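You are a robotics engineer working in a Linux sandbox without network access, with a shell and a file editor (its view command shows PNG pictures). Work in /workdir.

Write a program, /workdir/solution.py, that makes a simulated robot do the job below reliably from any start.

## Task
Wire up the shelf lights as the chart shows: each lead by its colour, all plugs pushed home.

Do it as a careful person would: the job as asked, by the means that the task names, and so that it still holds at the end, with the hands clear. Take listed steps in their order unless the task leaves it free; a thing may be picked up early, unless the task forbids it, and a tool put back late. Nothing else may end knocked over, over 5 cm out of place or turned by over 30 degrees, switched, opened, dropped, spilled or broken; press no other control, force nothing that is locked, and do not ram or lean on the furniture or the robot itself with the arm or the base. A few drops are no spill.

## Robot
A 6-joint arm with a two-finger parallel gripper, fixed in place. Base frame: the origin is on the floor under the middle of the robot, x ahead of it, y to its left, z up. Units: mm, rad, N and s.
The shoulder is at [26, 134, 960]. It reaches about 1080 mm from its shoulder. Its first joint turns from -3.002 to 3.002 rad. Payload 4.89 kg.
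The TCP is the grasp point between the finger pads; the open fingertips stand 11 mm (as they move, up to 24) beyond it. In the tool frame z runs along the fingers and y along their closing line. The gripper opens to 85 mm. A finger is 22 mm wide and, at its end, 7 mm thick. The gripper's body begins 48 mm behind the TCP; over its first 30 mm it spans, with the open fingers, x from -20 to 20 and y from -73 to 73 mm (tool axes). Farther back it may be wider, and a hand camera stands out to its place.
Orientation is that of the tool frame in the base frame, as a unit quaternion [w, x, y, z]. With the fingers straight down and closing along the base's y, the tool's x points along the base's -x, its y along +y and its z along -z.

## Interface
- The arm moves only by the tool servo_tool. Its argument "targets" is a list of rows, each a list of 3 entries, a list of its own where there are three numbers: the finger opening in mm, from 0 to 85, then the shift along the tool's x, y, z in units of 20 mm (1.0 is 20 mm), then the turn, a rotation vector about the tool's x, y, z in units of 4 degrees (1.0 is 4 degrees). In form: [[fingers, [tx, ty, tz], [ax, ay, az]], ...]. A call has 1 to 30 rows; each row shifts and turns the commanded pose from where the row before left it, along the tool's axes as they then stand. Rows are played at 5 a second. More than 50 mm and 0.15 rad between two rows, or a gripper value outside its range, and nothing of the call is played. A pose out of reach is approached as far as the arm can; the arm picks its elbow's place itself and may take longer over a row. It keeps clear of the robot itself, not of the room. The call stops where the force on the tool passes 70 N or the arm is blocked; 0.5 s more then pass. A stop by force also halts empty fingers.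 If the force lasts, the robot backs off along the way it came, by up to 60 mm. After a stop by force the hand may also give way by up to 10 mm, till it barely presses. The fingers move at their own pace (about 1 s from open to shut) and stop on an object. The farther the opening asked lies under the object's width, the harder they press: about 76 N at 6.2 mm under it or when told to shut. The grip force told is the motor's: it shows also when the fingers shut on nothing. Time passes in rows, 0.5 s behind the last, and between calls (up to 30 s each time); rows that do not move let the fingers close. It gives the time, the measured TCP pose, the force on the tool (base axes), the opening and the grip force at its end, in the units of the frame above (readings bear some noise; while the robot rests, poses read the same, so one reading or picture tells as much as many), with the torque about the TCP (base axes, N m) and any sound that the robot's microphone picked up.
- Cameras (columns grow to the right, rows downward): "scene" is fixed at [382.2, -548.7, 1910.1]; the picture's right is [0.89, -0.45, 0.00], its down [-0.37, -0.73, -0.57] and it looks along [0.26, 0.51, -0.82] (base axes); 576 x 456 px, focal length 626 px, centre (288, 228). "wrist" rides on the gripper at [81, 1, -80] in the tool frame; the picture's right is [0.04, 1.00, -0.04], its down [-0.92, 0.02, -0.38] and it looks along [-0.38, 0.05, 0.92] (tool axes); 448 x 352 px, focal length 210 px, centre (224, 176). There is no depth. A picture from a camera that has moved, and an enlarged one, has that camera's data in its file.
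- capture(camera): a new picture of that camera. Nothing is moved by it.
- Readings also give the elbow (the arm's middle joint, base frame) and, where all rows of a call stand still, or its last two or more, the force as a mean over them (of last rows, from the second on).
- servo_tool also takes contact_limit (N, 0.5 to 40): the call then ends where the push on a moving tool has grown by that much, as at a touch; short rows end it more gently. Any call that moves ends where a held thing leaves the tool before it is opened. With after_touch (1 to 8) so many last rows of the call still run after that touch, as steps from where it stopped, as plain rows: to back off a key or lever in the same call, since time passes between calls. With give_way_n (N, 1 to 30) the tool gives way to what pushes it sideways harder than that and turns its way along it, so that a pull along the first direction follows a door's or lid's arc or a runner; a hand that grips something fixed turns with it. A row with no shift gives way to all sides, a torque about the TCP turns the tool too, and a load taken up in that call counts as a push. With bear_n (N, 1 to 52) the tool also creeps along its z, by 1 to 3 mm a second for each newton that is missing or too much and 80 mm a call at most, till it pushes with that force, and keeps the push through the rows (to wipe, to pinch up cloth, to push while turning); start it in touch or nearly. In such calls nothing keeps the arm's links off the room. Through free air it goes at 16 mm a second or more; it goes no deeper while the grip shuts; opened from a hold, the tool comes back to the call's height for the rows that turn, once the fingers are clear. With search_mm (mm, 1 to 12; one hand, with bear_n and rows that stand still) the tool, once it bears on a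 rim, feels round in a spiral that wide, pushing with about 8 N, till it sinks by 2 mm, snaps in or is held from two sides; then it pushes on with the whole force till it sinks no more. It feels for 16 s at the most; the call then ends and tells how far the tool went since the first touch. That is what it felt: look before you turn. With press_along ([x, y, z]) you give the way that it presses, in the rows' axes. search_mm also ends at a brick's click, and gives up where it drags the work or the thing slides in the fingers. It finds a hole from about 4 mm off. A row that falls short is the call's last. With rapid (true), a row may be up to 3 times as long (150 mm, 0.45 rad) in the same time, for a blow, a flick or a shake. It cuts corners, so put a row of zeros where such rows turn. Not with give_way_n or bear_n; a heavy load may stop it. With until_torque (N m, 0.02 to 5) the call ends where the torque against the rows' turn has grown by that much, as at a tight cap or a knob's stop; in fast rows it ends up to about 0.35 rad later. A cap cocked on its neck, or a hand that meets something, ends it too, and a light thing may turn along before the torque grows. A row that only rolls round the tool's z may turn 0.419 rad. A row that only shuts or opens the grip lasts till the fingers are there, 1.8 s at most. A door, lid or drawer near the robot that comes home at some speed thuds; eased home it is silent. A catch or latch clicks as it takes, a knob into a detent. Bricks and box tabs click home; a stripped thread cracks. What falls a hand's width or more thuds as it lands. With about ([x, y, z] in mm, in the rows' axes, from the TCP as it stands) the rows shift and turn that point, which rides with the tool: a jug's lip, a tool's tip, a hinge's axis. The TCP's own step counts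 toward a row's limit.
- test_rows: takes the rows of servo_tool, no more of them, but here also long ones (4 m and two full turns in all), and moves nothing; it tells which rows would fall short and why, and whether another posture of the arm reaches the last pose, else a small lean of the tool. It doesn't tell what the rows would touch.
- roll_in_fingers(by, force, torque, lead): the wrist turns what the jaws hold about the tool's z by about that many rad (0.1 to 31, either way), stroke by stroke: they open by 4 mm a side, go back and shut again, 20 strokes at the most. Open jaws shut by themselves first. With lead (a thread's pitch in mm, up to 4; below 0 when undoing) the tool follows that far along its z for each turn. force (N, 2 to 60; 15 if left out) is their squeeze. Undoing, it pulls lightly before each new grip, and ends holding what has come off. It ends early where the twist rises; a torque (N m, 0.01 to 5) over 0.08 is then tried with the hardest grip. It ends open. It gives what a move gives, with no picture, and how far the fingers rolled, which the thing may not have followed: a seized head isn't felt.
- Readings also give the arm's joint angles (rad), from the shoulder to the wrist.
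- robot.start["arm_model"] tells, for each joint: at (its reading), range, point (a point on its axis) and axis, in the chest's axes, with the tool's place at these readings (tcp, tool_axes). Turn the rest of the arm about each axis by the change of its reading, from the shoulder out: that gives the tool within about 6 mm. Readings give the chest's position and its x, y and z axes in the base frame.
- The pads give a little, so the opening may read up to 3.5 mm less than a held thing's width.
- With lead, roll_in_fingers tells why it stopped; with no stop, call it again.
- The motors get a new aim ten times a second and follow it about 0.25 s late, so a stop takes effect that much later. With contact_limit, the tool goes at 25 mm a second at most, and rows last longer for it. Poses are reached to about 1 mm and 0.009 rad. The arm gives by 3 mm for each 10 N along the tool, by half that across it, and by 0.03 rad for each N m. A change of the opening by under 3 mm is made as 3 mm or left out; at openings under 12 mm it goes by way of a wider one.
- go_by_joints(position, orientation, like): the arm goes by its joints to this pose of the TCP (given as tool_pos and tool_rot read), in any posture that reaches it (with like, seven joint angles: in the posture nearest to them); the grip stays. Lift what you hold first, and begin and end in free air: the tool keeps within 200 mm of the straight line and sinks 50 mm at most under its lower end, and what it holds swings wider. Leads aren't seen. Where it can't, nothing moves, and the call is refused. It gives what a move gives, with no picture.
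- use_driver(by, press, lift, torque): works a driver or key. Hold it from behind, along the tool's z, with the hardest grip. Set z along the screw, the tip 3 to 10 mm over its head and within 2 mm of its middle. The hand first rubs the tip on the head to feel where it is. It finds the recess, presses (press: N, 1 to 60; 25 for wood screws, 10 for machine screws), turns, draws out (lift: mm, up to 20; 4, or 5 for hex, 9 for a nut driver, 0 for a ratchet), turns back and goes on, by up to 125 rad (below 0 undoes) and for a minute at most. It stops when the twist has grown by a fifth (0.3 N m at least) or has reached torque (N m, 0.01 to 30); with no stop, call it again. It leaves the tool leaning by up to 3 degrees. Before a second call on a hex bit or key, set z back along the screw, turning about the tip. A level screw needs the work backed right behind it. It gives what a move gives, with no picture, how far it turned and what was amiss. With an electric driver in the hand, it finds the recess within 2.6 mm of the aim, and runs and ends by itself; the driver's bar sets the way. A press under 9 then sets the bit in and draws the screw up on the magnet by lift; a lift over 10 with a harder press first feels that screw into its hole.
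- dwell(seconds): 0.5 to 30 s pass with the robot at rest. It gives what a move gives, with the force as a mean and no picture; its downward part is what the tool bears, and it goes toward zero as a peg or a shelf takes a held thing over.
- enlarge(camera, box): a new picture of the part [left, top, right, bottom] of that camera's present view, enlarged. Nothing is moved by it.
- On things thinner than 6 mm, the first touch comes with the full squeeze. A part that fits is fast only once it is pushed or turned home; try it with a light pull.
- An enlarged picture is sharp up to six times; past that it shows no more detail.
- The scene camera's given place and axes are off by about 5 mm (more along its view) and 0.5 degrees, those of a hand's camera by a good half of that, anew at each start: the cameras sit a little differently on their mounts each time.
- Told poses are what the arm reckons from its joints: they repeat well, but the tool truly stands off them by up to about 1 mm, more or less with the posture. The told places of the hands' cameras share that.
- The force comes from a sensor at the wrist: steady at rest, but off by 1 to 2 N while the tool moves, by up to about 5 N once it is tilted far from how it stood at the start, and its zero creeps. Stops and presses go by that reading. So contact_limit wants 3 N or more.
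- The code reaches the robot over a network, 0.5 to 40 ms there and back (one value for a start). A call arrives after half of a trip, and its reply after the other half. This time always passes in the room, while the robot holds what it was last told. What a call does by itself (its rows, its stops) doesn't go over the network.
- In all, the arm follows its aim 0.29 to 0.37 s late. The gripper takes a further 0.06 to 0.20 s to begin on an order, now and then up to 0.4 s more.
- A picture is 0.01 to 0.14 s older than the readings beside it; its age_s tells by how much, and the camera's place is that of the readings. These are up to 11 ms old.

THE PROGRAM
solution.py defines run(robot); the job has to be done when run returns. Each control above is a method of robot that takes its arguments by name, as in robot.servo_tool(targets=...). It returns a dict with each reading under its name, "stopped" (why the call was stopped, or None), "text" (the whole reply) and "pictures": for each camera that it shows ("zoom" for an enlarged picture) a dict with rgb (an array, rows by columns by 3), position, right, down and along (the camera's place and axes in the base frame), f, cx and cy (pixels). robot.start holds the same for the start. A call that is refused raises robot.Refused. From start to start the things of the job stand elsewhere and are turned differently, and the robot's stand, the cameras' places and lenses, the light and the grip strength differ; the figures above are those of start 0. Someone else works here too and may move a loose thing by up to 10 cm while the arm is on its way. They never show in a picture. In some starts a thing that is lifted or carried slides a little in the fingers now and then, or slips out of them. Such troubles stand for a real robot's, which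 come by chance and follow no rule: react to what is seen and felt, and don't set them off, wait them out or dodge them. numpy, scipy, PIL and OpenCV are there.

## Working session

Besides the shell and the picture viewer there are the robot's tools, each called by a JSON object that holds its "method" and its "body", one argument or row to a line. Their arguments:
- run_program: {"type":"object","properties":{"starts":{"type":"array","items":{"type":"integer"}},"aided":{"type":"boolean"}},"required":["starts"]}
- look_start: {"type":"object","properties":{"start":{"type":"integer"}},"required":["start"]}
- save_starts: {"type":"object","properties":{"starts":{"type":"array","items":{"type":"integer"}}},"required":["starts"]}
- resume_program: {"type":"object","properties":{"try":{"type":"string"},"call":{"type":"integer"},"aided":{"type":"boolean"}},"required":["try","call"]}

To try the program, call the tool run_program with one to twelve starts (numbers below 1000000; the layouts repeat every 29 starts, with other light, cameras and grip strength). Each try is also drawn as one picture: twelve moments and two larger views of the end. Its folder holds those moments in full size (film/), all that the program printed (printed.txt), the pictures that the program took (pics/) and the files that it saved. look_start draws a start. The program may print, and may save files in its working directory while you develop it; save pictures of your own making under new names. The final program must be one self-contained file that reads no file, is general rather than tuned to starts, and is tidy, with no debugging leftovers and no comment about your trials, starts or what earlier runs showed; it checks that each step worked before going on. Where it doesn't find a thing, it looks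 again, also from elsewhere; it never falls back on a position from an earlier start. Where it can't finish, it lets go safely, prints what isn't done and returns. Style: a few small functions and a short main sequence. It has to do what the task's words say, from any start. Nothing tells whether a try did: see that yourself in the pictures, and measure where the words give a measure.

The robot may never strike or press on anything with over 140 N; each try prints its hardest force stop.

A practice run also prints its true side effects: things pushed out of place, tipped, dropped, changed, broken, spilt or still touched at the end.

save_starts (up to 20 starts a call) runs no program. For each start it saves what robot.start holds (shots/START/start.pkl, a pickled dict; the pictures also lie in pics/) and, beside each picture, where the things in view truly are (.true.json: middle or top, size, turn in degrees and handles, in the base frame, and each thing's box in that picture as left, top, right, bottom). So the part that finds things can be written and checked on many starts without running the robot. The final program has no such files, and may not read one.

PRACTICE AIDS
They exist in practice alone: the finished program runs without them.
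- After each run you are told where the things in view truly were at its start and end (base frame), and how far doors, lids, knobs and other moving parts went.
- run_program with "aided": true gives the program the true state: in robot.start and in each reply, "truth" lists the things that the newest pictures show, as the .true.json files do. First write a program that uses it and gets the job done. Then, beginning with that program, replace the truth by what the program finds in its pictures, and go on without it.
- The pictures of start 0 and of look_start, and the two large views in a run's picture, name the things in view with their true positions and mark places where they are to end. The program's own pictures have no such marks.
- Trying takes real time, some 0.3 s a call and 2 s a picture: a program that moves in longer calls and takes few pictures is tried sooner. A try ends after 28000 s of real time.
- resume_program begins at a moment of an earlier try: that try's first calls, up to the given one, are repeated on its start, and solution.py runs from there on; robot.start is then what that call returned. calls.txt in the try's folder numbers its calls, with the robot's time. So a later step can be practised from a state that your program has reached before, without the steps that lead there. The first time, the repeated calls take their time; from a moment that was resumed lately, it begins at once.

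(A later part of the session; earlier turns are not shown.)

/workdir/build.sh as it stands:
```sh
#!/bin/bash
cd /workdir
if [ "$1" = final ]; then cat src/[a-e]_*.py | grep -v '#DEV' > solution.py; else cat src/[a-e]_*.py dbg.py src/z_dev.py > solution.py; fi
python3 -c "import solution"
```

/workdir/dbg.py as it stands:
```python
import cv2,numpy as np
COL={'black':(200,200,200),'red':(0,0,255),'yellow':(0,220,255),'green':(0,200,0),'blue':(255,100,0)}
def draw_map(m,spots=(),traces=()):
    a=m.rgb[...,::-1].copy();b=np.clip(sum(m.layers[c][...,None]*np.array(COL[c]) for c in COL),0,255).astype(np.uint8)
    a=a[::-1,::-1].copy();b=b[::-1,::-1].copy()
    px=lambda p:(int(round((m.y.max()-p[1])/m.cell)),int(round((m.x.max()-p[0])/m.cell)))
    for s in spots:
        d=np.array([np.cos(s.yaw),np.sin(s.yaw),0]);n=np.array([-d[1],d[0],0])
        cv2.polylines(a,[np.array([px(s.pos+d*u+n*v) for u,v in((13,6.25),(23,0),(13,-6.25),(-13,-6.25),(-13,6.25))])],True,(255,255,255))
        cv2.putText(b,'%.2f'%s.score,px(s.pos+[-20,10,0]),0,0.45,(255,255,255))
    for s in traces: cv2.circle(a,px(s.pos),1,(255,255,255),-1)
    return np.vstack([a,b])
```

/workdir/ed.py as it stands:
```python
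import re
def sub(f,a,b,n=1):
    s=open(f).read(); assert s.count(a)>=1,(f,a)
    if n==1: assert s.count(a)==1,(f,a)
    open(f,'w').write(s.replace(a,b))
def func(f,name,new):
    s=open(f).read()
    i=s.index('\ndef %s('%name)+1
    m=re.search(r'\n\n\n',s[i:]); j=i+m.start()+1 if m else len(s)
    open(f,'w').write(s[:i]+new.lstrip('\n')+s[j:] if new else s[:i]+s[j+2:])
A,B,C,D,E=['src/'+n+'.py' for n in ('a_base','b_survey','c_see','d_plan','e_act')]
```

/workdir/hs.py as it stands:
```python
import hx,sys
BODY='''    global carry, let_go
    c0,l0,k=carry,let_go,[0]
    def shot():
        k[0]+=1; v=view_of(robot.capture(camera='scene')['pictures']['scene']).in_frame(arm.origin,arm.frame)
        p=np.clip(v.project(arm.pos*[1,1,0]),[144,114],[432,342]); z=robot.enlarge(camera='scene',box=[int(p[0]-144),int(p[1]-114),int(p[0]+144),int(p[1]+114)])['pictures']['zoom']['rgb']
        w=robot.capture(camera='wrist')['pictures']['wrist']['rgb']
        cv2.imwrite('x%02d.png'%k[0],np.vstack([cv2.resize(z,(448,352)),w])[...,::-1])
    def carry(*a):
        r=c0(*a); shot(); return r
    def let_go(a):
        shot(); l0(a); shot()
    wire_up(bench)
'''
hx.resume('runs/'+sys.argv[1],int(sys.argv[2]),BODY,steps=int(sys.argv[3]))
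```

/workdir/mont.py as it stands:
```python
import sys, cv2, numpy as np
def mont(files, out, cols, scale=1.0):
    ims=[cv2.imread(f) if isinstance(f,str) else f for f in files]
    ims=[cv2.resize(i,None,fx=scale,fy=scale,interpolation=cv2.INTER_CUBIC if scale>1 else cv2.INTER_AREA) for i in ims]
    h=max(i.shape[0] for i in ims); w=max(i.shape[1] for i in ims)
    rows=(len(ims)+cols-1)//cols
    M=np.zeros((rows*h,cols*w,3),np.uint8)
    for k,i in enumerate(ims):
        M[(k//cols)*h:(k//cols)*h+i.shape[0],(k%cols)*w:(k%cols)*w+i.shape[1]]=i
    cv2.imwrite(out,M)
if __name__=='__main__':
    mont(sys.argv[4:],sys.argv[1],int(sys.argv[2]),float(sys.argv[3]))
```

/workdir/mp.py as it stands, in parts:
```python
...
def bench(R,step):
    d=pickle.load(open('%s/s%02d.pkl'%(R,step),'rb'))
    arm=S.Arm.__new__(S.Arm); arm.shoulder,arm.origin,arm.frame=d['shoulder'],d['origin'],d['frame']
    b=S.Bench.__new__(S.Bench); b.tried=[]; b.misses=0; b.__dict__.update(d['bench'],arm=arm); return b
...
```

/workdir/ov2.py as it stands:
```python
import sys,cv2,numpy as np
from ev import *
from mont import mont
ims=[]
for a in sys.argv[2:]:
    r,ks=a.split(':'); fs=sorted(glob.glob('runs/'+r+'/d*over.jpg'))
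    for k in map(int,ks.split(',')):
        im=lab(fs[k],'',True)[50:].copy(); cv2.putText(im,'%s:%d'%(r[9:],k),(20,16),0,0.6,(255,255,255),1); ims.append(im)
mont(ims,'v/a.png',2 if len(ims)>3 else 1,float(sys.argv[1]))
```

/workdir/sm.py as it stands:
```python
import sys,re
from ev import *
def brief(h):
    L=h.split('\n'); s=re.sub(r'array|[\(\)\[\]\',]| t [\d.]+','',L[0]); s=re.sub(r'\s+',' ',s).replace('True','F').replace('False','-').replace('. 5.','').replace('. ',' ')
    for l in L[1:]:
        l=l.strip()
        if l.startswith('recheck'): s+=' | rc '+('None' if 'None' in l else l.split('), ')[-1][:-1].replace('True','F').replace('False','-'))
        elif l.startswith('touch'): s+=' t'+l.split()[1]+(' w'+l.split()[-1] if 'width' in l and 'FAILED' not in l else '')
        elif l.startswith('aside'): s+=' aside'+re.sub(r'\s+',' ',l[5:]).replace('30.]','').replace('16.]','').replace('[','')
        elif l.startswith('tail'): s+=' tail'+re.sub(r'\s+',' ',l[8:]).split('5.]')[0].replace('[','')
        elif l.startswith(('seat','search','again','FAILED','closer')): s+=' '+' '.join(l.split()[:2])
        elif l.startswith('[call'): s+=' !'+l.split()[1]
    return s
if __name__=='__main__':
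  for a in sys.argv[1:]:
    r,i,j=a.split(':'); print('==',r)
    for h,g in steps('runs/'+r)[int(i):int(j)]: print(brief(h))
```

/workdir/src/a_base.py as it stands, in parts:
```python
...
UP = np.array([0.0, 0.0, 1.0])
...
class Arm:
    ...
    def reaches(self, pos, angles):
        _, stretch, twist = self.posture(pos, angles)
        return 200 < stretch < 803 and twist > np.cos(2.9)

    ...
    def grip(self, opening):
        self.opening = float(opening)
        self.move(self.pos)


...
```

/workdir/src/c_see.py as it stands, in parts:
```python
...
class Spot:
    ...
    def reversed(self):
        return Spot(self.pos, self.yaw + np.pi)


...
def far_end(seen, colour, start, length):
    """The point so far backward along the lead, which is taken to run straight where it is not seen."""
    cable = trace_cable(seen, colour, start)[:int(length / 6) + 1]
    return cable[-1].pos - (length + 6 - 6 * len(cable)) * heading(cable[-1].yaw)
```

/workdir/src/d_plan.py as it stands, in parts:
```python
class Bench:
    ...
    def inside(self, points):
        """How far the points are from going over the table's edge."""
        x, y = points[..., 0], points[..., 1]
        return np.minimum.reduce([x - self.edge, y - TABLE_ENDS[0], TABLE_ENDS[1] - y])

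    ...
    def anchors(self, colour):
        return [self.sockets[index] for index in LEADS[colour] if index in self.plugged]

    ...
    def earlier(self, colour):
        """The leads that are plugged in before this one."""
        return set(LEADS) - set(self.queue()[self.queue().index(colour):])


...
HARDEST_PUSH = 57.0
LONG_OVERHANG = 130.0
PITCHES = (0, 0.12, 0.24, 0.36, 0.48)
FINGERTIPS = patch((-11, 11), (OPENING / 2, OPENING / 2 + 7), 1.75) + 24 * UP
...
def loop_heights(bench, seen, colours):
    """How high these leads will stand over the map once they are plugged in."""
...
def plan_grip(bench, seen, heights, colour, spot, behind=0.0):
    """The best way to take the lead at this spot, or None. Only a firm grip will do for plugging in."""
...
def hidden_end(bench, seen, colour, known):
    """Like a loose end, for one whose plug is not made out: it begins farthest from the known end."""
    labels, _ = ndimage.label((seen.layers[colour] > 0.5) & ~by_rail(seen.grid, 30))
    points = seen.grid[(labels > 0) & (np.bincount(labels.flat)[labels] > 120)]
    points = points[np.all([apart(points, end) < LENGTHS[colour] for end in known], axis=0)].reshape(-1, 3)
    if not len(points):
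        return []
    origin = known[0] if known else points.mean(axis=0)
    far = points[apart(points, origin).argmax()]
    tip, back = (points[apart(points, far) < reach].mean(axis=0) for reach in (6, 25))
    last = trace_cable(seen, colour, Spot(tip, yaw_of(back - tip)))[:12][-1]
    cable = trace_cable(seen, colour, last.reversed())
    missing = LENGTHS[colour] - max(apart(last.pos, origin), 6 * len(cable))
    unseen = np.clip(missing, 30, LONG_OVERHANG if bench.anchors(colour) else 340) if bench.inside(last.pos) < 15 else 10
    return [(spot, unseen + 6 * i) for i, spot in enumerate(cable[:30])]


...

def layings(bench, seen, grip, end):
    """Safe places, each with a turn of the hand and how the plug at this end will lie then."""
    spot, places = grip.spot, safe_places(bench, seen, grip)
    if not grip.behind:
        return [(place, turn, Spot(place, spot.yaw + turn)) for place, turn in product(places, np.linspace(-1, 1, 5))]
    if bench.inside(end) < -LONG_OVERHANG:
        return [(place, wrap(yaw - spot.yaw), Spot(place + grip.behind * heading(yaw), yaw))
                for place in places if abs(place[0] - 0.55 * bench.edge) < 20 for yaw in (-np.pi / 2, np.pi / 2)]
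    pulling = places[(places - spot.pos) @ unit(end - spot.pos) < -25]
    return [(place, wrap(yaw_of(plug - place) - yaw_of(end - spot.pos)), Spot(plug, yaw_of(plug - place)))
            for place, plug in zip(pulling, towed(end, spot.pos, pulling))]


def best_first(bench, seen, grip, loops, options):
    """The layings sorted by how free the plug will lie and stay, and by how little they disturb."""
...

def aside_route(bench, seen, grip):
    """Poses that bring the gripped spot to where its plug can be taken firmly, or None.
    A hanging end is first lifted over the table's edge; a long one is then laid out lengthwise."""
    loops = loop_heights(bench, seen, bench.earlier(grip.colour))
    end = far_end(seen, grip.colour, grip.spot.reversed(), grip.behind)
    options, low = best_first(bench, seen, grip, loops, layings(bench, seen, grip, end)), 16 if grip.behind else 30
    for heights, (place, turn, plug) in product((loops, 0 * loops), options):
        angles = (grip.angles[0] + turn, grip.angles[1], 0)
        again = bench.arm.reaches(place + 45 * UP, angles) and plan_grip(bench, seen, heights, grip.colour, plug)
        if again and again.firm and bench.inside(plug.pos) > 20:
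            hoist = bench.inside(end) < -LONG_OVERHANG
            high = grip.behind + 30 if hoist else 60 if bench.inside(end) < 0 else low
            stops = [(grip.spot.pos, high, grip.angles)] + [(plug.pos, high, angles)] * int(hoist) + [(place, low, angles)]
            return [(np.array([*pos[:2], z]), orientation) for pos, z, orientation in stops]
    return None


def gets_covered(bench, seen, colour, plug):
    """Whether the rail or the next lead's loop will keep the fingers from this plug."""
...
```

View /workdir/v/a.png

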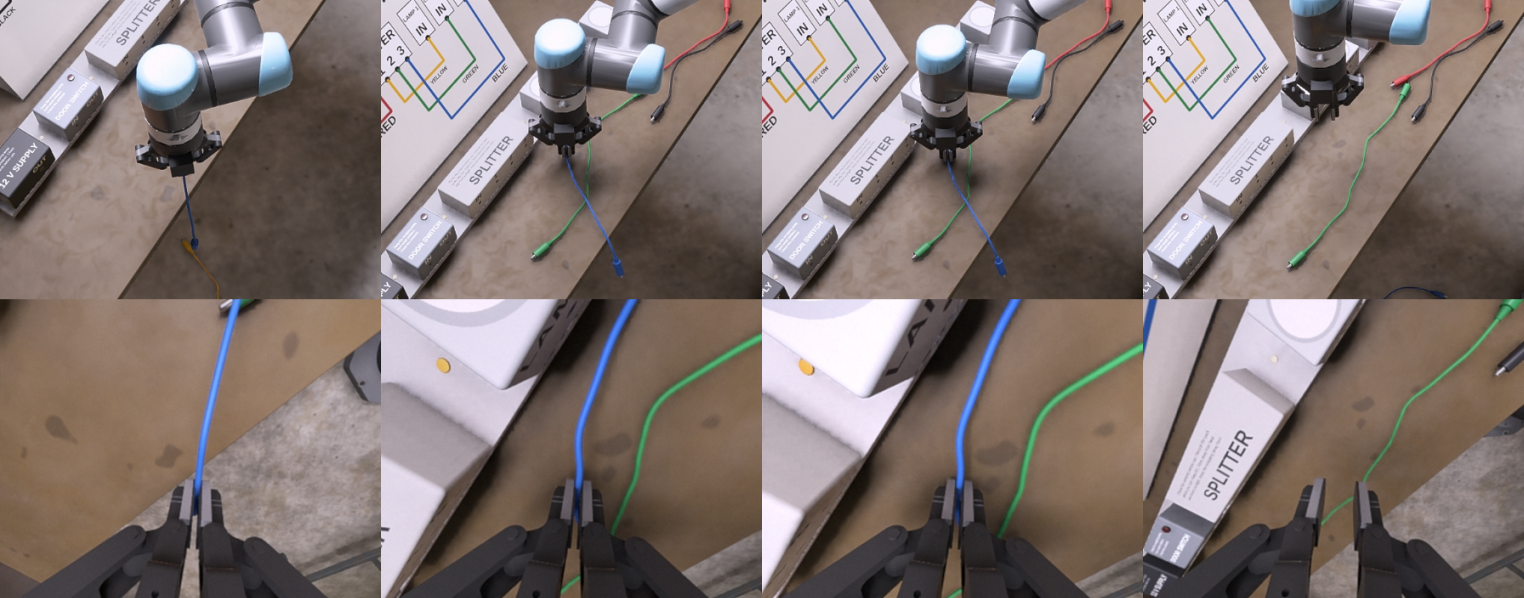

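```bash
cd /workdir && python3 - <<'E'
from ed import *
sub(D,'LONG_OVERHANG = 130.0\n','')
sub(D,'LONG_OVERHANG if bench.anchors','130 if bench.anchors')
sub(D,'''def layings(bench, seen, grip, end):''','''def layings(bench, seen, grip, end, hoist):''')
sub(D,'''    if bench.inside(end) < -LONG_OVERHANG:
''','''    if hoist:
''')
func(D,'aside_route','''
def aside_route(bench, seen, grip):
    """Poses that bring the gripped spot to where its plug can be taken firmly, or None.
    An end that hangs over the table's edge is lifted first; if its lead is loose, it is hoisted clear and laid out."""
    loops = loop_heights(bench, seen, bench.earlier(grip.colour))
    end = far_end(seen, grip.colour, grip.spot.reversed(), grip.behind)
    hangs, low = bool(bench.inside(end) < 0), 16 if grip.behind else 30
    hoist = hangs and not bench.anchors(grip.colour)
    high = max(60, grip.behind + 30) if hoist else 60 if hangs else low
    options = best_first(bench, seen, grip, loops, layings(bench, seen, grip, end, hoist))
    for heights, (place, turn, plug) in product((loops, 0 * loops), options):
        angles = (grip.angles[0] + turn, grip.angles[1], 0)
        again = bench.arm.reaches(place + 45 * UP, angles) and plan_grip(bench, seen, heights, grip.colour, plug)
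        if again and again.firm and bench.inside(plug.pos) > 20:
            stops = [(grip.spot.pos, high, grip.angles)] + [(plug.pos, high, angles)] * hoist + [(place, low, angles)]
            return [(np.array([*pos[:2], z]), orientation) for pos, z, orientation in stops]
    return None
''')
E
python3 hs.py 035_start2005 4 1
```

```text
call 148
```

{"method": "resume_program", "body": {
  "try": "035_start2005",
  "call": 148
}}

```text
start 2005: the program ran to its end; ended at 342 s after 45 calls; force stops 0; side effects: lt yellow lead a on the floor; lt yellow lead b on the floor; lt blue lead a on the floor; lt blue lead b on the floor; picture: runs/040_start2005/film.png
truly, at the start (base frame, mm): black lead middle [519.0, 42.0, 747.0]; black plug middle [512.0, 179.0, 750.0], turned 1.0 degrees; black plug middle [484.0, -91.0, 750.0], turned 152.0 degrees; red lead middle [624.0, 202.0, 747.0]; red plug middle [643.0, 339.0, 750.0], turned 2.0 degrees; red plug middle [584.0, 68.0, 750.0], turned 171.0 degrees; yellow lead middle [630.0, 619.0, 748.0]; yellow plug middle [586.0, 795.0, 750.0], turned 19.0 degrees; yellow plug middle [658.0, 440.0, 750.0], turned 178.0 degrees; green lead middle [565.0, 336.0, 746.0]; green plug middle [551.0, 526.0, 750.0], turned -16.0 degrees; green plug middle [561.0, 149.0, 750.0], turned 156.0 degrees; blue lead middle [630.0, 468.0, 746.0]; blue plug middle [665.0, 686.0, 750.0], turned 170.0 degrees; blue plug middle [619.0, 248.0, 750.0], turned 2.0 degrees
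truly, at the end (base frame, mm): black lead middle [516.0, 44.0, 747.0]; black plug middle [512.0, 179.0, 750.0], turned 1.0 degrees; black plug middle [479.0, -89.0, 750.0], turned 155.0 degrees; red lead middle [528.0, -2.0, 747.0]; red plug middle [577.0, 130.0, 750.0], turned -22.0 degrees; red plug middle [518.0, -135.0, 750.0], turned -157.0 degrees; yellow lead middle [435.0, 636.0, 7.0]; yellow plug middle [590.0, 548.0, 10.0], turned 65.0 degrees; yellow plug middle [295.0, 748.0, 10.0], turned 41.0 degrees; green lead middle [565.0, 336.0, 746.0]; green plug middle [547.0, 527.0, 750.0], turned -11.0 degrees; green plug middle [561.0, 148.0, 750.0], turned 157.0 degrees; blue lead middle [271.0, 730.0, 8.0]; blue plug middle [289.0, 572.0, 10.0], turned -142.0 degrees
set() set() failed steps 0 aside 1
```

```bash
cd /workdir && python3 sm.py 040_start2005:0:2; python3 mont.py v/a.png 5 0.7 runs/040_start2005/x*.png
```

```text
== 040_start2005
```

View /workdir/v/a.png

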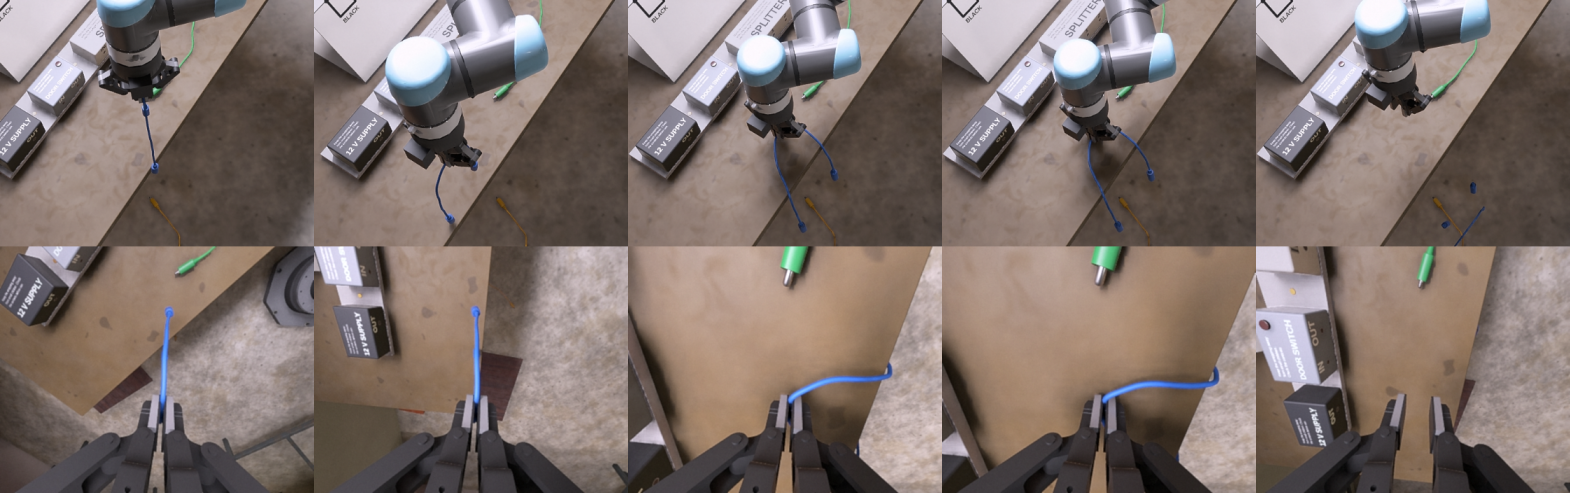

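```bash
cd /workdir && python3 - <<'E'
from ed import *
sub(D,'abs(place[0] - 0.55 * bench.edge) < 20','abs(place[0] - 0.7 * bench.edge) < 15')
sub(D,'''        again = bench.arm.reaches(place + 45 * UP, angles) and plan_grip(bench, seen, heights, grip.colour, plug)
        if again and again.firm and bench.inside(plug.pos) > 20:
            stops = [(grip.spot.pos, high, grip.angles)] + [(plug.pos, high, angles)] * hoist + [(place, low, angles)]
            return [(np.array([*pos[:2], z]), orientation) for pos, z, orientation in stops]
''','''        stops = np.array([(-70, plug.pos[1], high)] * hoist + [(*place[:2], low)])
        if bench.inside(plug.pos) > 20 and all(bench.arm.reaches(stop + 25 * UP, angles) for stop in stops):
            again = plan_grip(bench, seen, heights, grip.colour, plug)
            if again and again.firm:
                return [(np.array([*grip.spot.pos[:2], high]), grip.angles)] + [(stop, angles) for stop in stops]
''')
E
python3 hs.py 035_start2005 4 1
```

```text
call 148
```

{"method": "resume_program", "body": {
  "try": "035_start2005",
  "call": 148
}}

```text
start 2005: the program ran to its end; ended at 344 s after 46 calls; force stops 0; side effects: lt yellow lead a on the floor; lt yellow lead b on the floor; picture: runs/041_start2005/film.png
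truly, at the start (base frame, mm): black lead middle [519.0, 42.0, 747.0]; black plug middle [512.0, 179.0, 750.0], turned 1.0 degrees; black plug middle [484.0, -91.0, 750.0], turned 152.0 degrees; red lead middle [624.0, 202.0, 747.0]; red plug middle [643.0, 339.0, 750.0], turned 2.0 degrees; red plug middle [584.0, 68.0, 750.0], turned 171.0 degrees; yellow lead middle [630.0, 619.0, 748.0]; yellow plug middle [586.0, 795.0, 750.0], turned 19.0 degrees; yellow plug middle [658.0, 440.0, 750.0], turned 178.0 degrees; green lead middle [565.0, 336.0, 746.0]; green plug middle [551.0, 526.0, 750.0], turned -16.0 degrees; green plug middle [561.0, 149.0, 750.0], turned 156.0 degrees; blue lead middle [630.0, 468.0, 746.0]; blue plug middle [665.0, 686.0, 750.0], turned 170.0 degrees; blue plug middle [619.0, 248.0, 750.0], turned 2.0 degrees
truly, at the end (base frame, mm): black lead middle [516.0, 44.0, 747.0]; black plug middle [512.0, 179.0, 750.0], turned 1.0 degrees; black plug middle [479.0, -89.0, 750.0], turned 155.0 degrees; red lead middle [528.0, -2.0, 747.0]; red plug middle [577.0, 130.0, 750.0], turned -22.0 degrees; red plug middle [518.0, -135.0, 750.0], turned -157.0 degrees; yellow lead middle [435.0, 636.0, 7.0]; yellow plug middle [590.0, 548.0, 10.0], turned 65.0 degrees; yellow plug middle [295.0, 748.0, 10.0], turned 41.0 degrees; green lead middle [565.0, 336.0, 746.0]; green plug middle [549.0, 529.0, 750.0], turned -11.0 degrees; green plug middle [561.0, 148.0, 750.0], turned 157.0 degrees; blue lead middle [558.0, 499.0, 748.0]; blue plug middle [614.0, 653.0, 750.0], turned -43.0 degrees; blue plug middle [662.0, 500.0, 750.0], turned -32.0 degrees
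set() set() failed steps 0 aside 1
```

```bash
cd /workdir && head -5 runs/041_start2005/log.txt | cut -c1-150; python3 mont.py v/a.png 5 0.7 runs/041_start2005/x*.png
```

```text
0 t 271.8 ('blue', array([-200.,  572.,    5.]), 2.29, 214, False, -2.0)
   recheck (array([-195.7,  566.7,    2.2]), array([2.3, 0. , 0. ]), 1.0, False)
   touch 0.0 off [0.3 0.7 0.1] width 3.0
   aside [-154.  370.   16.] 1.57 hangs hoist
set() set()
```

View /workdir/v/a.png

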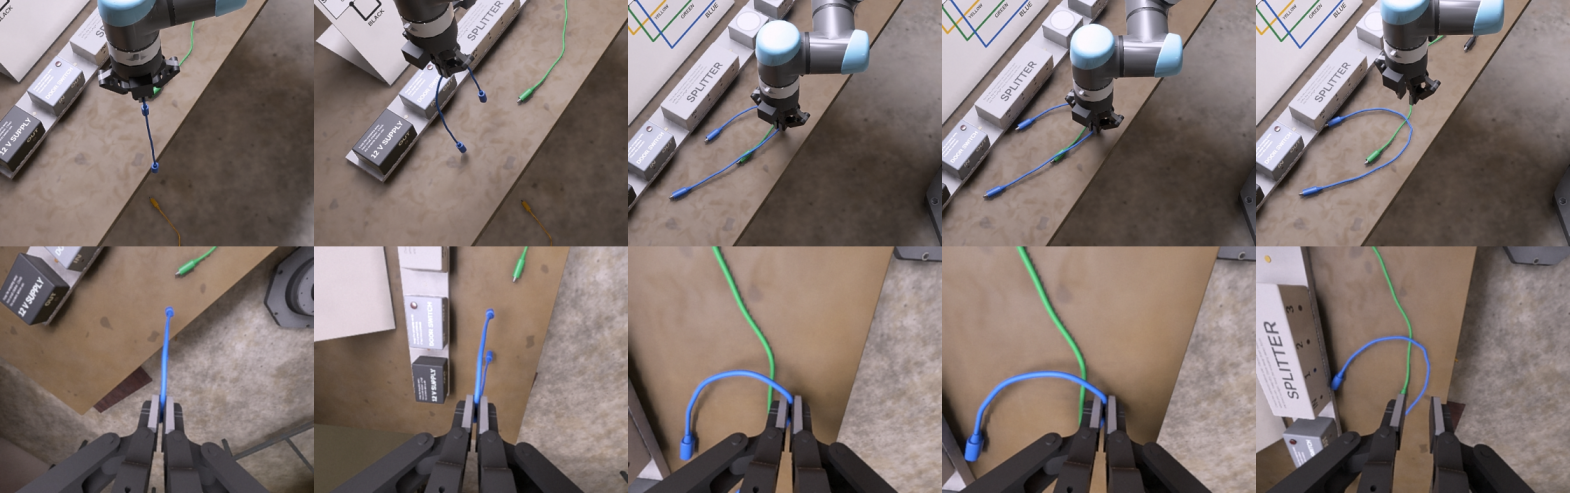

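```bash
cd /workdir && ./build.sh && rm -rf src_v7 && cp -r src src_v7 && df -h . | tail -1
```

```text
/dev/vda        252G  7.2G   74G   9% /
```

{"method": "run_program", "body": {
  "starts": [2005,2910,5804,5811,5812,5815,5802,5806,5823,5800,5821,5807]
}}

```text
start 2005: the program ran to its end; ended at 1168 s after 568 calls; force stops 0; side effects: none; picture: runs/042_start2005/film.png
truly, at the start (base frame, mm): black lead middle [519.0, 42.0, 747.0]; black plug middle [512.0, 179.0, 750.0], turned 1.0 degrees; black plug middle [484.0, -91.0, 750.0], turned 152.0 degrees; red lead middle [624.0, 202.0, 747.0]; red plug middle [643.0, 339.0, 750.0], turned 2.0 degrees; red plug middle [584.0, 68.0, 750.0], turned 171.0 degrees; yellow lead middle [630.0, 619.0, 748.0]; yellow plug middle [586.0, 795.0, 750.0], turned 19.0 degrees; yellow plug middle [658.0, 440.0, 750.0], turned 178.0 degrees; green lead middle [565.0, 336.0, 746.0]; green plug middle [551.0, 526.0, 750.0], turned -16.0 degrees; green plug middle [561.0, 149.0, 750.0], turned 156.0 degrees; blue lead middle [630.0, 468.0, 746.0]; blue plug middle [665.0, 686.0, 750.0], turned 170.0 degrees; blue plug middle [619.0, 248.0, 750.0], turned 2.0 degrees
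truly, at the end (base frame, mm): black lead middle [591.0, 682.0, 771.0]; black plug middle [668.0, 735.0, 779.0], turned 92.0 degrees; black plug middle [666.0, 649.0, 779.0], turned 88.0 degrees; red lead middle [586.0, 562.0, 772.0]; red plug middle [665.0, 603.0, 779.0], turned -87.0 degrees; red plug middle [662.0, 514.0, 779.0], turned -91.0 degrees; yellow lead middle [573.0, 367.0, 765.0]; yellow plug middle [661.0, 465.0, 779.0], turned -94.0 degrees; yellow plug middle [655.0, 266.0, 779.0], turned 112.0 degrees; green lead middle [572.0, 297.0, 760.0]; green plug middle [659.0, 421.0, 779.0], turned -82.0 degrees; green plug middle [652.0, 166.0, 779.0], turned -102.0 degrees; blue lead middle [570.0, 224.0, 762.0]; blue plug middle [658.0, 378.0, 779.0], turned -92.0 degrees; blue plug middle [649.0, 66.0, 779.0], turned 102.0 degrees; wiring chart middle [896.0, 419.0, 886.0], turned -92.0 degrees
All ten plugs are home. failed steps 1 aside 9

start 2910: the program ran to its end; ended at 2206 s after 1118 calls; force stops 0; side effects: none; picture: runs/042_start2910/film.png
truly, at the start (base frame, mm): black lead middle [524.0, 32.0, 747.0]; black plug middle [513.0, 172.0, 750.0], turned 9.0 degrees; black plug middle [533.0, -109.0, 750.0], turned 9.0 degrees; red lead middle [564.0, 16.0, 747.0]; red plug middle [594.0, 142.0, 750.0], turned -31.0 degrees; red plug middle [631.0, -77.0, 750.0], turned -120.0 degrees; yellow lead middle [503.0, 505.0, 748.0]; yellow plug middle [480.0, 677.0, 750.0], turned -155.0 degrees; yellow plug middle [552.0, 336.0, 750.0], turned 5.0 degrees; green lead middle [534.0, 258.0, 747.0]; green plug middle [512.0, 456.0, 750.0], turned 10.0 degrees; green plug middle [490.0, 81.0, 750.0], turned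 -88.0 degrees; blue lead middle [482.0, 505.0, 747.0]; blue plug middle [463.0, 725.0, 750.0], turned 10.0 degrees; blue plug middle [506.0, 286.0, 750.0], turned 170.0 degrees
truly, at the end (base frame, mm): black lead middle [522.0, 619.0, 773.0]; black plug middle [591.0, 669.0, 779.0], turned -42.0 degrees; black plug middle [601.0, 581.0, 780.0], turned -77.0 degrees; red lead middle [542.0, 469.0, 765.0]; red plug middle [606.0, 536.0, 779.0], turned -133.0 degrees; red plug middle [618.0, 447.0, 779.0], turned -91.0 degrees; yellow lead middle [487.0, 581.0, 747.0]; yellow plug middle [446.0, 757.0, 750.0], turned -170.0 degrees; yellow plug middle [502.0, 402.0, 751.0], turned -56.0 degrees; green lead middle [562.0, 221.0, 761.0]; green plug middle [629.0, 356.0, 780.0], turned -139.0 degrees; green plug middle [660.0, 103.0, 779.0], turned 69.0 degrees; blue lead middle [503.0, 5.0, 705.0]; blue plug middle [672.0, 4.0, 780.0], turned -102.0 degrees; blue plug middle [448.0, 10.0, 519.0], turned 180.0 degrees
Not done: a plug has not snapped home on these leads: blue, yellow. failed steps 20 aside 18

start 5804: the program ran to its end; ended at 1694 s after 848 calls; force stops 1, the hardest at 111 N; side effects: none; picture: runs/042_start5804/film.png
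truly, at the start (base frame, mm): black lead middle [522.0, 43.0, 747.0]; black plug middle [512.0, 177.0, 750.0], turned 4.0 degrees; black plug middle [482.0, -87.0, 750.0], turned 147.0 degrees; red lead middle [625.0, 205.0, 747.0]; red plug middle [645.0, 342.0, 750.0], turned 2.0 degrees; red plug middle [587.0, 72.0, 750.0], turned 174.0 degrees; yellow lead middle [627.0, 616.0, 748.0]; yellow plug middle [587.0, 793.0, 750.0], turned 20.0 degrees; yellow plug middle [650.0, 437.0, 750.0], turned 179.0 degrees; green lead middle [563.0, 334.0, 746.0]; green plug middle [554.0, 519.0, 750.0], turned -23.0 degrees; green plug middle [560.0, 151.0, 750.0], turned 154.0 degrees; blue lead middle [630.0, 468.0, 746.0]; blue plug middle [665.0, 685.0, 750.0], turned 171.0 degrees; blue plug middle [619.0, 248.0, 750.0], turned 2.0 degrees
truly, at the end (base frame, mm): black lead middle [634.0, 662.0, 816.0]; black plug middle [667.0, 735.0, 780.0], turned 99.0 degrees; black plug middle [665.0, 648.0, 780.0], turned 81.0 degrees; red lead middle [588.0, 550.0, 775.0]; red plug middle [665.0, 603.0, 779.0], turned -98.0 degrees; red plug middle [662.0, 514.0, 779.0], turned -93.0 degrees; yellow lead middle [573.0, 366.0, 764.0]; yellow plug middle [661.0, 465.0, 779.0], turned -89.0 degrees; yellow plug middle [655.0, 266.0, 779.0], turned 79.0 degrees; green lead middle [573.0, 300.0, 761.0]; green plug middle [659.0, 421.0, 779.0], turned -143.0 degrees; green plug middle [652.0, 166.0, 779.0], turned -68.0 degrees; blue lead middle [572.0, 221.0, 762.0]; blue plug middle [658.0, 377.0, 779.0], turned 72.0 degrees; blue plug middle [649.0, 66.0, 779.0], turned 94.0 degrees; wiring chart middle [896.0, 419.0, 886.0], turned -92.0 degrees
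All ten plugs are home. failed steps 10 aside 14

start 5811: the program ran to its end; ended at 1021 s after 505 calls; force stops 0; side effects: none; picture: runs/042_start5811/film.png
truly, at the start (base frame, mm): black lead middle [545.0, 53.0, 751.0]; black plug middle [507.0, 187.0, 754.0], turned -164.0 degrees; black plug middle [564.0, -86.0, 754.0], turned 11.0 degrees; red lead middle [622.0, 80.0, 751.0]; red plug middle [575.0, 209.0, 754.0], turned -168.0 degrees; red plug middle [640.0, -47.0, 754.0], turned -24.0 degrees; yellow lead middle [671.0, 452.0, 751.0]; yellow plug middle [644.0, 628.0, 754.0], turned 18.0 degrees; yellow plug middle [681.0, 277.0, 754.0], turned -172.0 degrees; green lead middle [622.0, 218.0, 752.0]; green plug middle [571.0, 392.0, 754.0], turned 58.0 degrees; green plug middle [661.0, 43.0, 754.0], turned -124.0 degrees; blue lead middle [546.0, 500.0, 750.0]; blue plug middle [564.0, 720.0, 754.0], turned 1.0 degrees; blue plug middle [531.0, 280.0, 754.0], turned 160.0 degrees
truly, at the end (base frame, mm): black lead middle [632.0, 612.0, 775.0]; black plug middle [710.0, 656.0, 783.0], turned 84.0 degrees; black plug middle [705.0, 567.0, 783.0], turned -21.0 degrees; red lead middle [626.0, 464.0, 785.0]; red plug middle [702.0, 522.0, 783.0], turned 117.0 degrees; red plug middle [697.0, 431.0, 783.0], turned 16.0 degrees; yellow lead middle [605.0, 294.0, 767.0]; yellow plug middle [693.0, 384.0, 783.0], turned -120.0 degrees; yellow plug middle [681.0, 186.0, 783.0], turned -103.0 degrees; green lead middle [601.0, 220.0, 763.0]; green plug middle [677.0, 86.0, 783.0], turned 63.0 degrees; green plug middle [691.0, 341.0, 783.0], turned 91.0 degrees; blue lead middle [598.0, 149.0, 763.0]; blue plug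 middle [689.0, 299.0, 783.0], turned -90.0 degrees; blue plug middle [670.0, -14.0, 782.0], turned -158.0 degrees; wiring chart middle [944.0, 419.0, 878.0], turned -84.0 degrees
All ten plugs are home. failed steps 1 aside 2

start 5812: the program ran to its end; ended at 1103 s after 542 calls; force stops 0; side effects: none; picture: runs/042_start5812/film.png
truly, at the start (base frame, mm): black lead middle [484.0, 160.0, 750.0]; black plug middle [444.0, 291.0, 753.0], turned 60.0 degrees; black plug middle [523.0, 33.0, 753.0], turned -138.0 degrees; red lead middle [594.0, 261.0, 750.0]; red plug middle [578.0, 401.0, 753.0], turned 10.0 degrees; red plug middle [606.0, 121.0, 753.0], turned 179.0 degrees; yellow lead middle [503.0, 579.0, 755.0]; yellow plug middle [510.0, 752.0, 753.0], turned 173.0 degrees; yellow plug middle [572.0, 438.0, 754.0], turned 39.0 degrees; green lead middle [540.0, 404.0, 750.0]; green plug middle [528.0, 603.0, 753.0], turned 5.0 degrees; green plug middle [561.0, 205.0, 753.0], turned 13.0 degrees; blue lead middle [415.0, 662.0, 750.0]; blue plug middle [362.0, 851.0, 753.0], turned -5.0 degrees; blue plug middle [482.0, 490.0, 753.0], turned -18.0 degrees
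truly, at the end (base frame, mm): black lead middle [436.0, 759.0, 771.0]; black plug middle [501.0, 815.0, 782.0], turned 101.0 degrees; black plug middle [521.0, 729.0, 782.0], turned -79.0 degrees; red lead middle [467.0, 623.0, 773.0]; red plug middle [530.0, 686.0, 782.0], turned 5.0 degrees; red plug middle [550.0, 596.0, 782.0], turned -78.0 degrees; yellow lead middle [505.0, 426.0, 768.0]; yellow plug middle [560.0, 549.0, 782.0], turned -79.0 degrees; yellow plug middle [602.0, 356.0, 782.0], turned -39.0 degrees; green lead middle [515.0, 365.0, 765.0]; green plug middle [570.0, 508.0, 782.0], turned -77.0 degrees; green plug middle [625.0, 258.0, 782.0], turned -78.0 degrees; blue lead middle [532.0, 298.0, 762.0]; blue plug middle [578.0, 466.0, 782.0], turned -43.0 degrees; blue plug middle [647.0, 161.0, 782.0], turned -106.0 degrees; wiring chart middle [810.0, 542.0, 883.0], turned -81.0 degrees
All ten plugs are home. failed steps 0 aside 6

start 5815: the program ran to its end; ended at 1459 s after 721 calls; force stops 0; side effects: none; picture: runs/042_start5815/film.png
truly, at the start (base frame, mm): black lead middle [576.0, -6.0, 733.0]; black plug middle [611.0, 126.0, 736.0], turned -23.0 degrees; black plug middle [619.0, -125.0, 736.0], turned -137.0 degrees; red lead middle [708.0, 25.0, 733.0]; red plug middle [740.0, 146.0, 736.0], turned -175.0 degrees; red plug middle [597.0, -36.0, 736.0], turned -94.0 degrees; yellow lead middle [829.0, 489.0, 733.0]; yellow plug middle [873.0, 663.0, 736.0], turned 150.0 degrees; yellow plug middle [807.0, 311.0, 736.0], turned -11.0 degrees; green lead middle [704.0, 248.0, 733.0]; green plug middle [711.0, 449.0, 736.0], turned -1.0 degrees; green plug middle [695.0, 47.0, 736.0],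 turned 179.0 degrees; blue lead middle [779.0, 439.0, 733.0]; blue plug middle [842.0, 651.0, 736.0], turned -11.0 degrees; blue plug middle [722.0, 225.0, 736.0], turned 153.0 degrees
truly, at the end (base frame, mm): black lead middle [793.0, 537.0, 756.0]; black plug middle [878.0, 569.0, 765.0], turned 76.0 degrees; black plug middle [858.0, 483.0, 765.0], turned -103.0 degrees; red lead middle [763.0, 402.0, 757.0]; red plug middle [846.0, 439.0, 765.0], turned 66.0 degrees; red plug middle [827.0, 350.0, 766.0], turned -48.0 degrees; yellow lead middle [710.0, 223.0, 751.0]; yellow plug middle [816.0, 304.0, 765.0], turned -103.0 degrees; yellow plug middle [771.0, 111.0, 765.0], turned -104.0 degrees; green lead middle [696.0, 157.0, 746.0]; green plug middle [806.0, 262.0, 765.0], turned -90.0 degrees; green plug middle [749.0, 13.0, 765.0], turned 112.0 degrees; blue lead middle [681.0, 88.0, 747.0]; blue plug middle [797.0, 220.0, 765.0], turned -98.0 degrees; blue plug middle [727.0, -84.0, 765.0], turned 125.0 degrees
All ten plugs are home. failed steps 10 aside 9

start 5802: the program ran to its end; ended at 1036 s after 514 calls; force stops 0; side effects: none; picture: runs/042_start5802/film.png
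truly, at the start (base frame, mm): black lead middle [708.0, 91.0, 743.0]; black plug middle [708.0, 232.0, 746.0], turned -110.0 degrees; black plug middle [716.0, -50.0, 745.0], turned 8.0 degrees; red lead middle [655.0, 212.0, 742.0]; red plug middle [655.0, 352.0, 745.0], turned -179.0 degrees; red plug middle [667.0, 76.0, 745.0], turned -12.0 degrees; yellow lead middle [546.0, 587.0, 742.0]; yellow plug middle [566.0, 761.0, 745.0], turned -162.0 degrees; yellow plug middle [541.0, 411.0, 745.0], turned 23.0 degrees; green lead middle [636.0, 336.0, 742.0]; green plug middle [549.0, 517.0, 745.0], turned 49.0 degrees; green plug middle [723.0, 155.0, 745.0], turned 39.0 degrees; blue lead middle [527.0, 443.0, 742.0]; blue plug middle [485.0, 652.0, 745.0], turned -7.0 degrees; blue plug middle [585.0, 243.0, 745.0], turned -17.0 degrees
truly, at the end (base frame, mm): black lead middle [542.0, 688.0, 774.0]; black plug middle [607.0, 748.0, 774.0], turned -81.0 degrees; black plug middle [626.0, 661.0, 775.0], turned 118.0 degrees; red lead middle [579.0, 548.0, 763.0]; red plug middle [637.0, 618.0, 774.0], turned 100.0 degrees; red plug middle [657.0, 528.0, 774.0], turned 118.0 degrees; yellow lead middle [608.0, 371.0, 757.0]; yellow plug middle [668.0, 482.0, 774.0], turned -85.0 degrees; yellow plug middle [712.0, 289.0, 774.0], turned -149.0 degrees; green lead middle [626.0, 299.0, 755.0]; green plug middle [678.0, 441.0, 774.0], turned -46.0 degrees; green plug middle [735.0, 191.0, 774.0], turned 156.0 degrees; blue lead middle [642.0, 226.0, 756.0]; blue plug middle [687.0, 400.0, 774.0], turned -74.0 degrees; blue plug middle [757.0, 94.0, 774.0], turned -150.0 degrees
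All ten plugs are home. failed steps 0 aside 6

start 5806: the program ran to its end; ended at 1158 s after 558 calls; force stops 0; side effects: none; picture: runs/042_start5806/film.png
truly, at the start (base frame, mm): black lead middle [696.0, -109.0, 738.0]; black plug middle [730.0, 14.0, 739.0], turned 176.0 degrees; black plug middle [591.0, -186.0, 740.0], turned -127.0 degrees; red lead middle [705.0, -82.0, 738.0]; red plug middle [755.0, 47.0, 739.0], turned -15.0 degrees; red plug middle [657.0, -207.0, 739.0], turned -172.0 degrees; yellow lead middle [810.0, 315.0, 736.0]; yellow plug middle [851.0, 488.0, 739.0], turned -20.0 degrees; yellow plug middle [759.0, 142.0, 739.0], turned 156.0 degrees; green lead middle [706.0, 219.0, 736.0]; green plug middle [694.0, 410.0, 739.0], turned 23.0 degrees; green plug middle [619.0, 66.0, 739.0], turned -43.0 degrees; blue lead middle [758.0, 419.0, 737.0]; blue plug middle [782.0, 610.0, 739.0], turned 33.0 degrees; blue plug middle [658.0, 233.0, 739.0], turned 177.0 degrees
truly, at the end (base frame, mm): black lead middle [823.0, 520.0, 759.0]; black plug middle [903.0, 536.0, 768.0], turned 73.0 degrees; black plug middle [880.0, 450.0, 768.0], turned -104.0 degrees; red lead middle [785.0, 386.0, 758.0]; red plug middle [869.0, 407.0, 768.0], turned -129.0 degrees; red plug middle [846.0, 319.0, 768.0], turned -105.0 degrees; yellow lead middle [727.0, 189.0, 751.0]; yellow plug middle [833.0, 272.0, 768.0], turned -110.0 degrees; yellow plug middle [781.0, 81.0, 768.0], turned -150.0 degrees; green lead middle [708.0, 131.0, 754.0]; green plug middle [822.0, 231.0, 768.0], turned -112.0 degrees; green plug middle [757.0, -16.0, 768.0], turned 98.0 degrees; blue lead middle [691.0, 62.0, 751.0];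 blue plug middle [810.0, 190.0, 768.0], turned -106.0 degrees; blue plug middle [731.0, -113.0, 768.0], turned -110.0 degrees
All ten plugs are home. failed steps 1 aside 7

start 5823: the program ran to its end; ended at 938 s after 464 calls; force stops 0; side effects: none; picture: runs/042_start5823/film.png
truly, at the start (base frame, mm): black lead middle [512.0, 82.0, 746.0]; black plug middle [499.0, 223.0, 750.0], turned 169.0 degrees; black plug middle [520.0, -59.0, 750.0], turned 5.0 degrees; red lead middle [604.0, 31.0, 746.0]; red plug middle [595.0, 169.0, 750.0], turned -158.0 degrees; red plug middle [614.0, -109.0, 750.0], turned 14.0 degrees; yellow lead middle [657.0, 442.0, 746.0]; yellow plug middle [665.0, 616.0, 750.0], turned -15.0 degrees; yellow plug middle [677.0, 266.0, 750.0], turned -178.0 degrees; green lead middle [615.0, 385.0, 746.0]; green plug middle [594.0, 585.0, 750.0], turned 13.0 degrees; green plug middle [638.0, 184.0, 750.0], turned 88.0 degrees; blue lead middle [562.0, 551.0, 746.0]; blue plug middle [637.0, 755.0, 750.0], turned -34.0 degrees; blue plug middle [537.0, 334.0, 750.0], turned -166.0 degrees
truly, at the end (base frame, mm): black lead middle [621.0, 654.0, 769.0]; black plug middle [701.0, 699.0, 779.0], turned 87.0 degrees; black plug middle [694.0, 612.0, 779.0], turned -157.0 degrees; red lead middle [613.0, 527.0, 770.0]; red plug middle [692.0, 566.0, 779.0], turned 26.0 degrees; red plug middle [686.0, 478.0, 779.0], turned -93.0 degrees; yellow lead middle [593.0, 329.0, 764.0]; yellow plug middle [683.0, 428.0, 779.0], turned -91.0 degrees; yellow plug middle [669.0, 230.0, 779.0], turned 108.0 degrees; green lead middle [587.0, 266.0, 759.0]; green plug middle [678.0, 384.0, 779.0], turned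 -3.0 degrees; green plug middle [663.0, 130.0, 779.0], turned 133.0 degrees; blue lead middle [583.0, 193.0, 760.0]; blue plug middle [676.0, 340.0, 779.0], turned -82.0 degrees; blue plug middle [656.0, 30.0, 779.0], turned -99.0 degrees; wiring chart middle [957.0, 331.0, 884.0], turned -85.0 degrees
All ten plugs are home. failed steps 0 aside 3

start 5800: the program ran to its end; ended at 1980 s after 1059 calls; force stops 1, the hardest at 112 N; side effects: none; picture: runs/042_start5800/film.png
truly, at the start (base frame, mm): black lead middle [646.0, -40.0, 747.0]; black plug middle [664.0, 99.0, 750.0], turned 167.0 degrees; black plug middle [614.0, -177.0, 750.0], turned -13.0 degrees; red lead middle [733.0, -2.0, 749.0]; red plug middle [794.0, 122.0, 751.0], turned -110.0 degrees; red plug middle [734.0, -134.0, 750.0], turned -163.0 degrees; yellow lead middle [783.0, 396.0, 747.0]; yellow plug middle [772.0, 568.0, 750.0], turned -158.0 degrees; yellow plug middle [760.0, 218.0, 750.0], turned 170.0 degrees; green lead middle [707.0, 178.0, 747.0]; green plug middle [711.0, 366.0, 750.0], turned 165.0 degrees; green plug middle [783.0, 0.0, 750.0], turned 28.0 degrees; blue lead middle [694.0, 491.0, 747.0]; blue plug middle [659.0, 707.0, 750.0], turned 7.0 degrees; blue plug middle [677.0, 290.0, 751.0], turned 135.0 degrees
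truly, at the end (base frame, mm): black lead middle [807.0, 504.0, 760.0]; black plug middle [833.0, 573.0, 779.0], turned 84.0 degrees; black plug middle [826.0, 485.0, 780.0], turned 79.0 degrees; red lead middle [744.0, 396.0, 770.0]; red plug middle [823.0, 441.0, 779.0], turned -58.0 degrees; red plug middle [815.0, 349.0, 778.0], turned -109.0 degrees; yellow lead middle [721.0, 207.0, 764.0]; yellow plug middle [812.0, 301.0, 779.0], turned -96.0 degrees; yellow plug middle [798.0, 104.0, 779.0], turned -176.0 degrees; green lead middle [718.0, 141.0, 760.0]; green plug middle [810.0, 259.0, 779.0], turned -90.0 degrees; green plug middle [791.0, 4.0, 779.0], turned 127.0 degrees; blue lead middle [715.0, 65.0, 761.0]; blue plug middle [806.0, 217.0, 779.0], turned -93.0 degrees; blue plug middle [784.0, -95.0, 779.0], turned -95.0 degrees; wiring chart middle [1062.0, 144.0, 878.0], turned -85.0 degrees
All ten plugs are home. failed steps 0 aside 16

start 5821: the program ran to its end; ended at 935 s after 464 calls; force stops 0; side effects: none; picture: runs/042_start5821/film.png
truly, at the start (base frame, mm): black lead middle [628.0, -107.0, 753.0]; black plug middle [599.0, 18.0, 756.0], turned -159.0 degrees; black plug middle [556.0, -200.0, 756.0], turned -70.0 degrees; red lead middle [695.0, -53.0, 754.0]; red plug middle [765.0, 65.0, 756.0], turned 154.0 degrees; red plug middle [694.0, -174.0, 757.0], turned 28.0 degrees; yellow lead middle [761.0, 380.0, 753.0]; yellow plug middle [784.0, 559.0, 756.0], turned 174.0 degrees; yellow plug middle [721.0, 204.0, 756.0], turned -7.0 degrees; green lead middle [743.0, 142.0, 753.0]; green plug middle [801.0, 315.0, 756.0], turned -163.0 degrees; green plug middle [644.0, -25.0, 756.0],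 turned -41.0 degrees; blue lead middle [722.0, 424.0, 753.0]; blue plug middle [775.0, 589.0, 756.0], turned -72.0 degrees; blue plug middle [650.0, 267.0, 756.0], turned 110.0 degrees
truly, at the end (base frame, mm): black lead middle [770.0, 454.0, 775.0]; black plug middle [854.0, 488.0, 785.0], turned 74.0 degrees; black plug middle [835.0, 401.0, 785.0], turned -125.0 degrees; red lead middle [741.0, 328.0, 780.0]; red plug middle [825.0, 358.0, 785.0], turned 8.0 degrees; red plug middle [806.0, 269.0, 786.0], turned -86.0 degrees; yellow lead middle [691.0, 142.0, 770.0]; yellow plug middle [796.0, 222.0, 786.0], turned -107.0 degrees; yellow plug middle [753.0, 28.0, 785.0], turned 146.0 degrees; green lead middle [683.0, 79.0, 769.0]; green plug middle [786.0, 180.0, 786.0], turned 83.0 degrees; green plug middle [732.0, -70.0, 785.0], turned 78.0 degrees; blue lead middle [664.0, 4.0, 766.0]; blue plug middle [777.0, 138.0, 785.0], turned -91.0 degrees; blue plug middle [710.0, -167.0, 785.0], turned -128.0 degrees
All ten plugs are home. failed steps 0 aside 3

start 5807: the program ran to its end; ended at 985 s after 503 calls; force stops 0; side effects: none; picture: runs/042_start5807/film.png
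truly, at the start (base frame, mm): black lead middle [750.0, -123.0, 735.0]; black plug middle [677.0, -22.0, 738.0], turned -125.0 degrees; black plug middle [736.0, -252.0, 738.0], turned -28.0 degrees; red lead middle [799.0, -136.0, 735.0]; red plug middle [769.0, 0.0, 738.0], turned 11.0 degrees; red plug middle [864.0, -255.0, 738.0], turned -140.0 degrees; yellow lead middle [794.0, 424.0, 735.0]; yellow plug middle [814.0, 594.0, 738.0], turned 5.0 degrees; yellow plug middle [830.0, 273.0, 739.0], turned -17.0 degrees; green lead middle [762.0, 286.0, 738.0]; green plug middle [734.0, 471.0, 739.0], turned -78.0 degrees; green plug middle [712.0, 97.0, 738.0], turned -11.0 degrees; blue lead middle [807.0, 318.0, 736.0]; blue plug middle [838.0, 531.0, 739.0], turned -90.0 degrees; blue plug middle [825.0, 101.0, 738.0], turned -1.0 degrees
truly, at the end (base frame, mm): black lead middle [809.0, 490.0, 757.0]; black plug middle [889.0, 530.0, 766.0], turned 79.0 degrees; black plug middle [877.0, 440.0, 767.0], turned -98.0 degrees; red lead middle [790.0, 356.0, 758.0]; red plug middle [871.0, 398.0, 766.0], turned -57.0 degrees; red plug middle [858.0, 304.0, 767.0], turned -93.0 degrees; yellow lead middle [756.0, 170.0, 755.0]; yellow plug middle [852.0, 258.0, 767.0], turned -97.0 degrees; yellow plug middle [826.0, 62.0, 766.0], turned -98.0 degrees; green lead middle [749.0, 101.0, 749.0]; green plug middle [847.0, 218.0, 766.0], turned -94.0 degrees; green plug middle [813.0, -37.0, 766.0], turned 108.0 degrees; blue lead middle [741.0, 31.0, 749.0]; blue plug middle [841.0, 177.0, 767.0], turned -108.0 degrees; blue plug middle [799.0, -136.0, 766.0], turned 147.0 degrees; wiring chart middle [1111.0, 211.0, 859.0], turned -94.0 degrees
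All ten plugs are home. failed steps 0 aside 5
```

```bash
cd /workdir && python3 sm.py 042_start2910:0:22 | cut -c1-150; python3 ov2.py 0.7 042_start2910:1,2,3,4,5,6,7,8,9,10,11,12
```

```text
== 042_start2910
0 black -152 188 1.55 0 F 0.0 | rc 0.78, F t0.2 w12.3 tail -63. 446.  seat 0
1 black -108 519 4.75 78 - 1.0 | rc 1.0, - t0.0 w2.1 aside -115. 630.  4.8
2 black -131 528 4.92 0 F 0.7 | rc 0.92, F t7.1
3 black -144 581 5.03 54 - 1.0 | rc 0.98, - t-0.1 w2.9 aside -175. 730.  4.81
4 black -169 668 4.83 0 F 0.7 | rc 0.86, F t6.4
5 black -169 668 4.82 0 F 1.9 | rc 0.87, F t6.1
6 None
7 black -169 667 4.81 0 F 3.1 | rc 0.87, F t6.4
8 None
9 black -173 709 4.86 42 - 4.0 | rc None FAILED take
10 None
11 black -169 668 4.81 0 F 4.3 | rc 0.89, F t6.1
12 None
13 black -169 667 4.8 0 F 5.5 | rc 0.86, F t6.4
14 None
15 black -173 709 4.91 42 - 5.2 | rc None FAILED take
16 black -149 755 3.21 102 - 1.0 | rc 0.96, - t-0.0 w1.1
17 None
18 None
19 black -174 711 4.89 42 - 6.4 | rc None FAILED take
20 None
21 None
```

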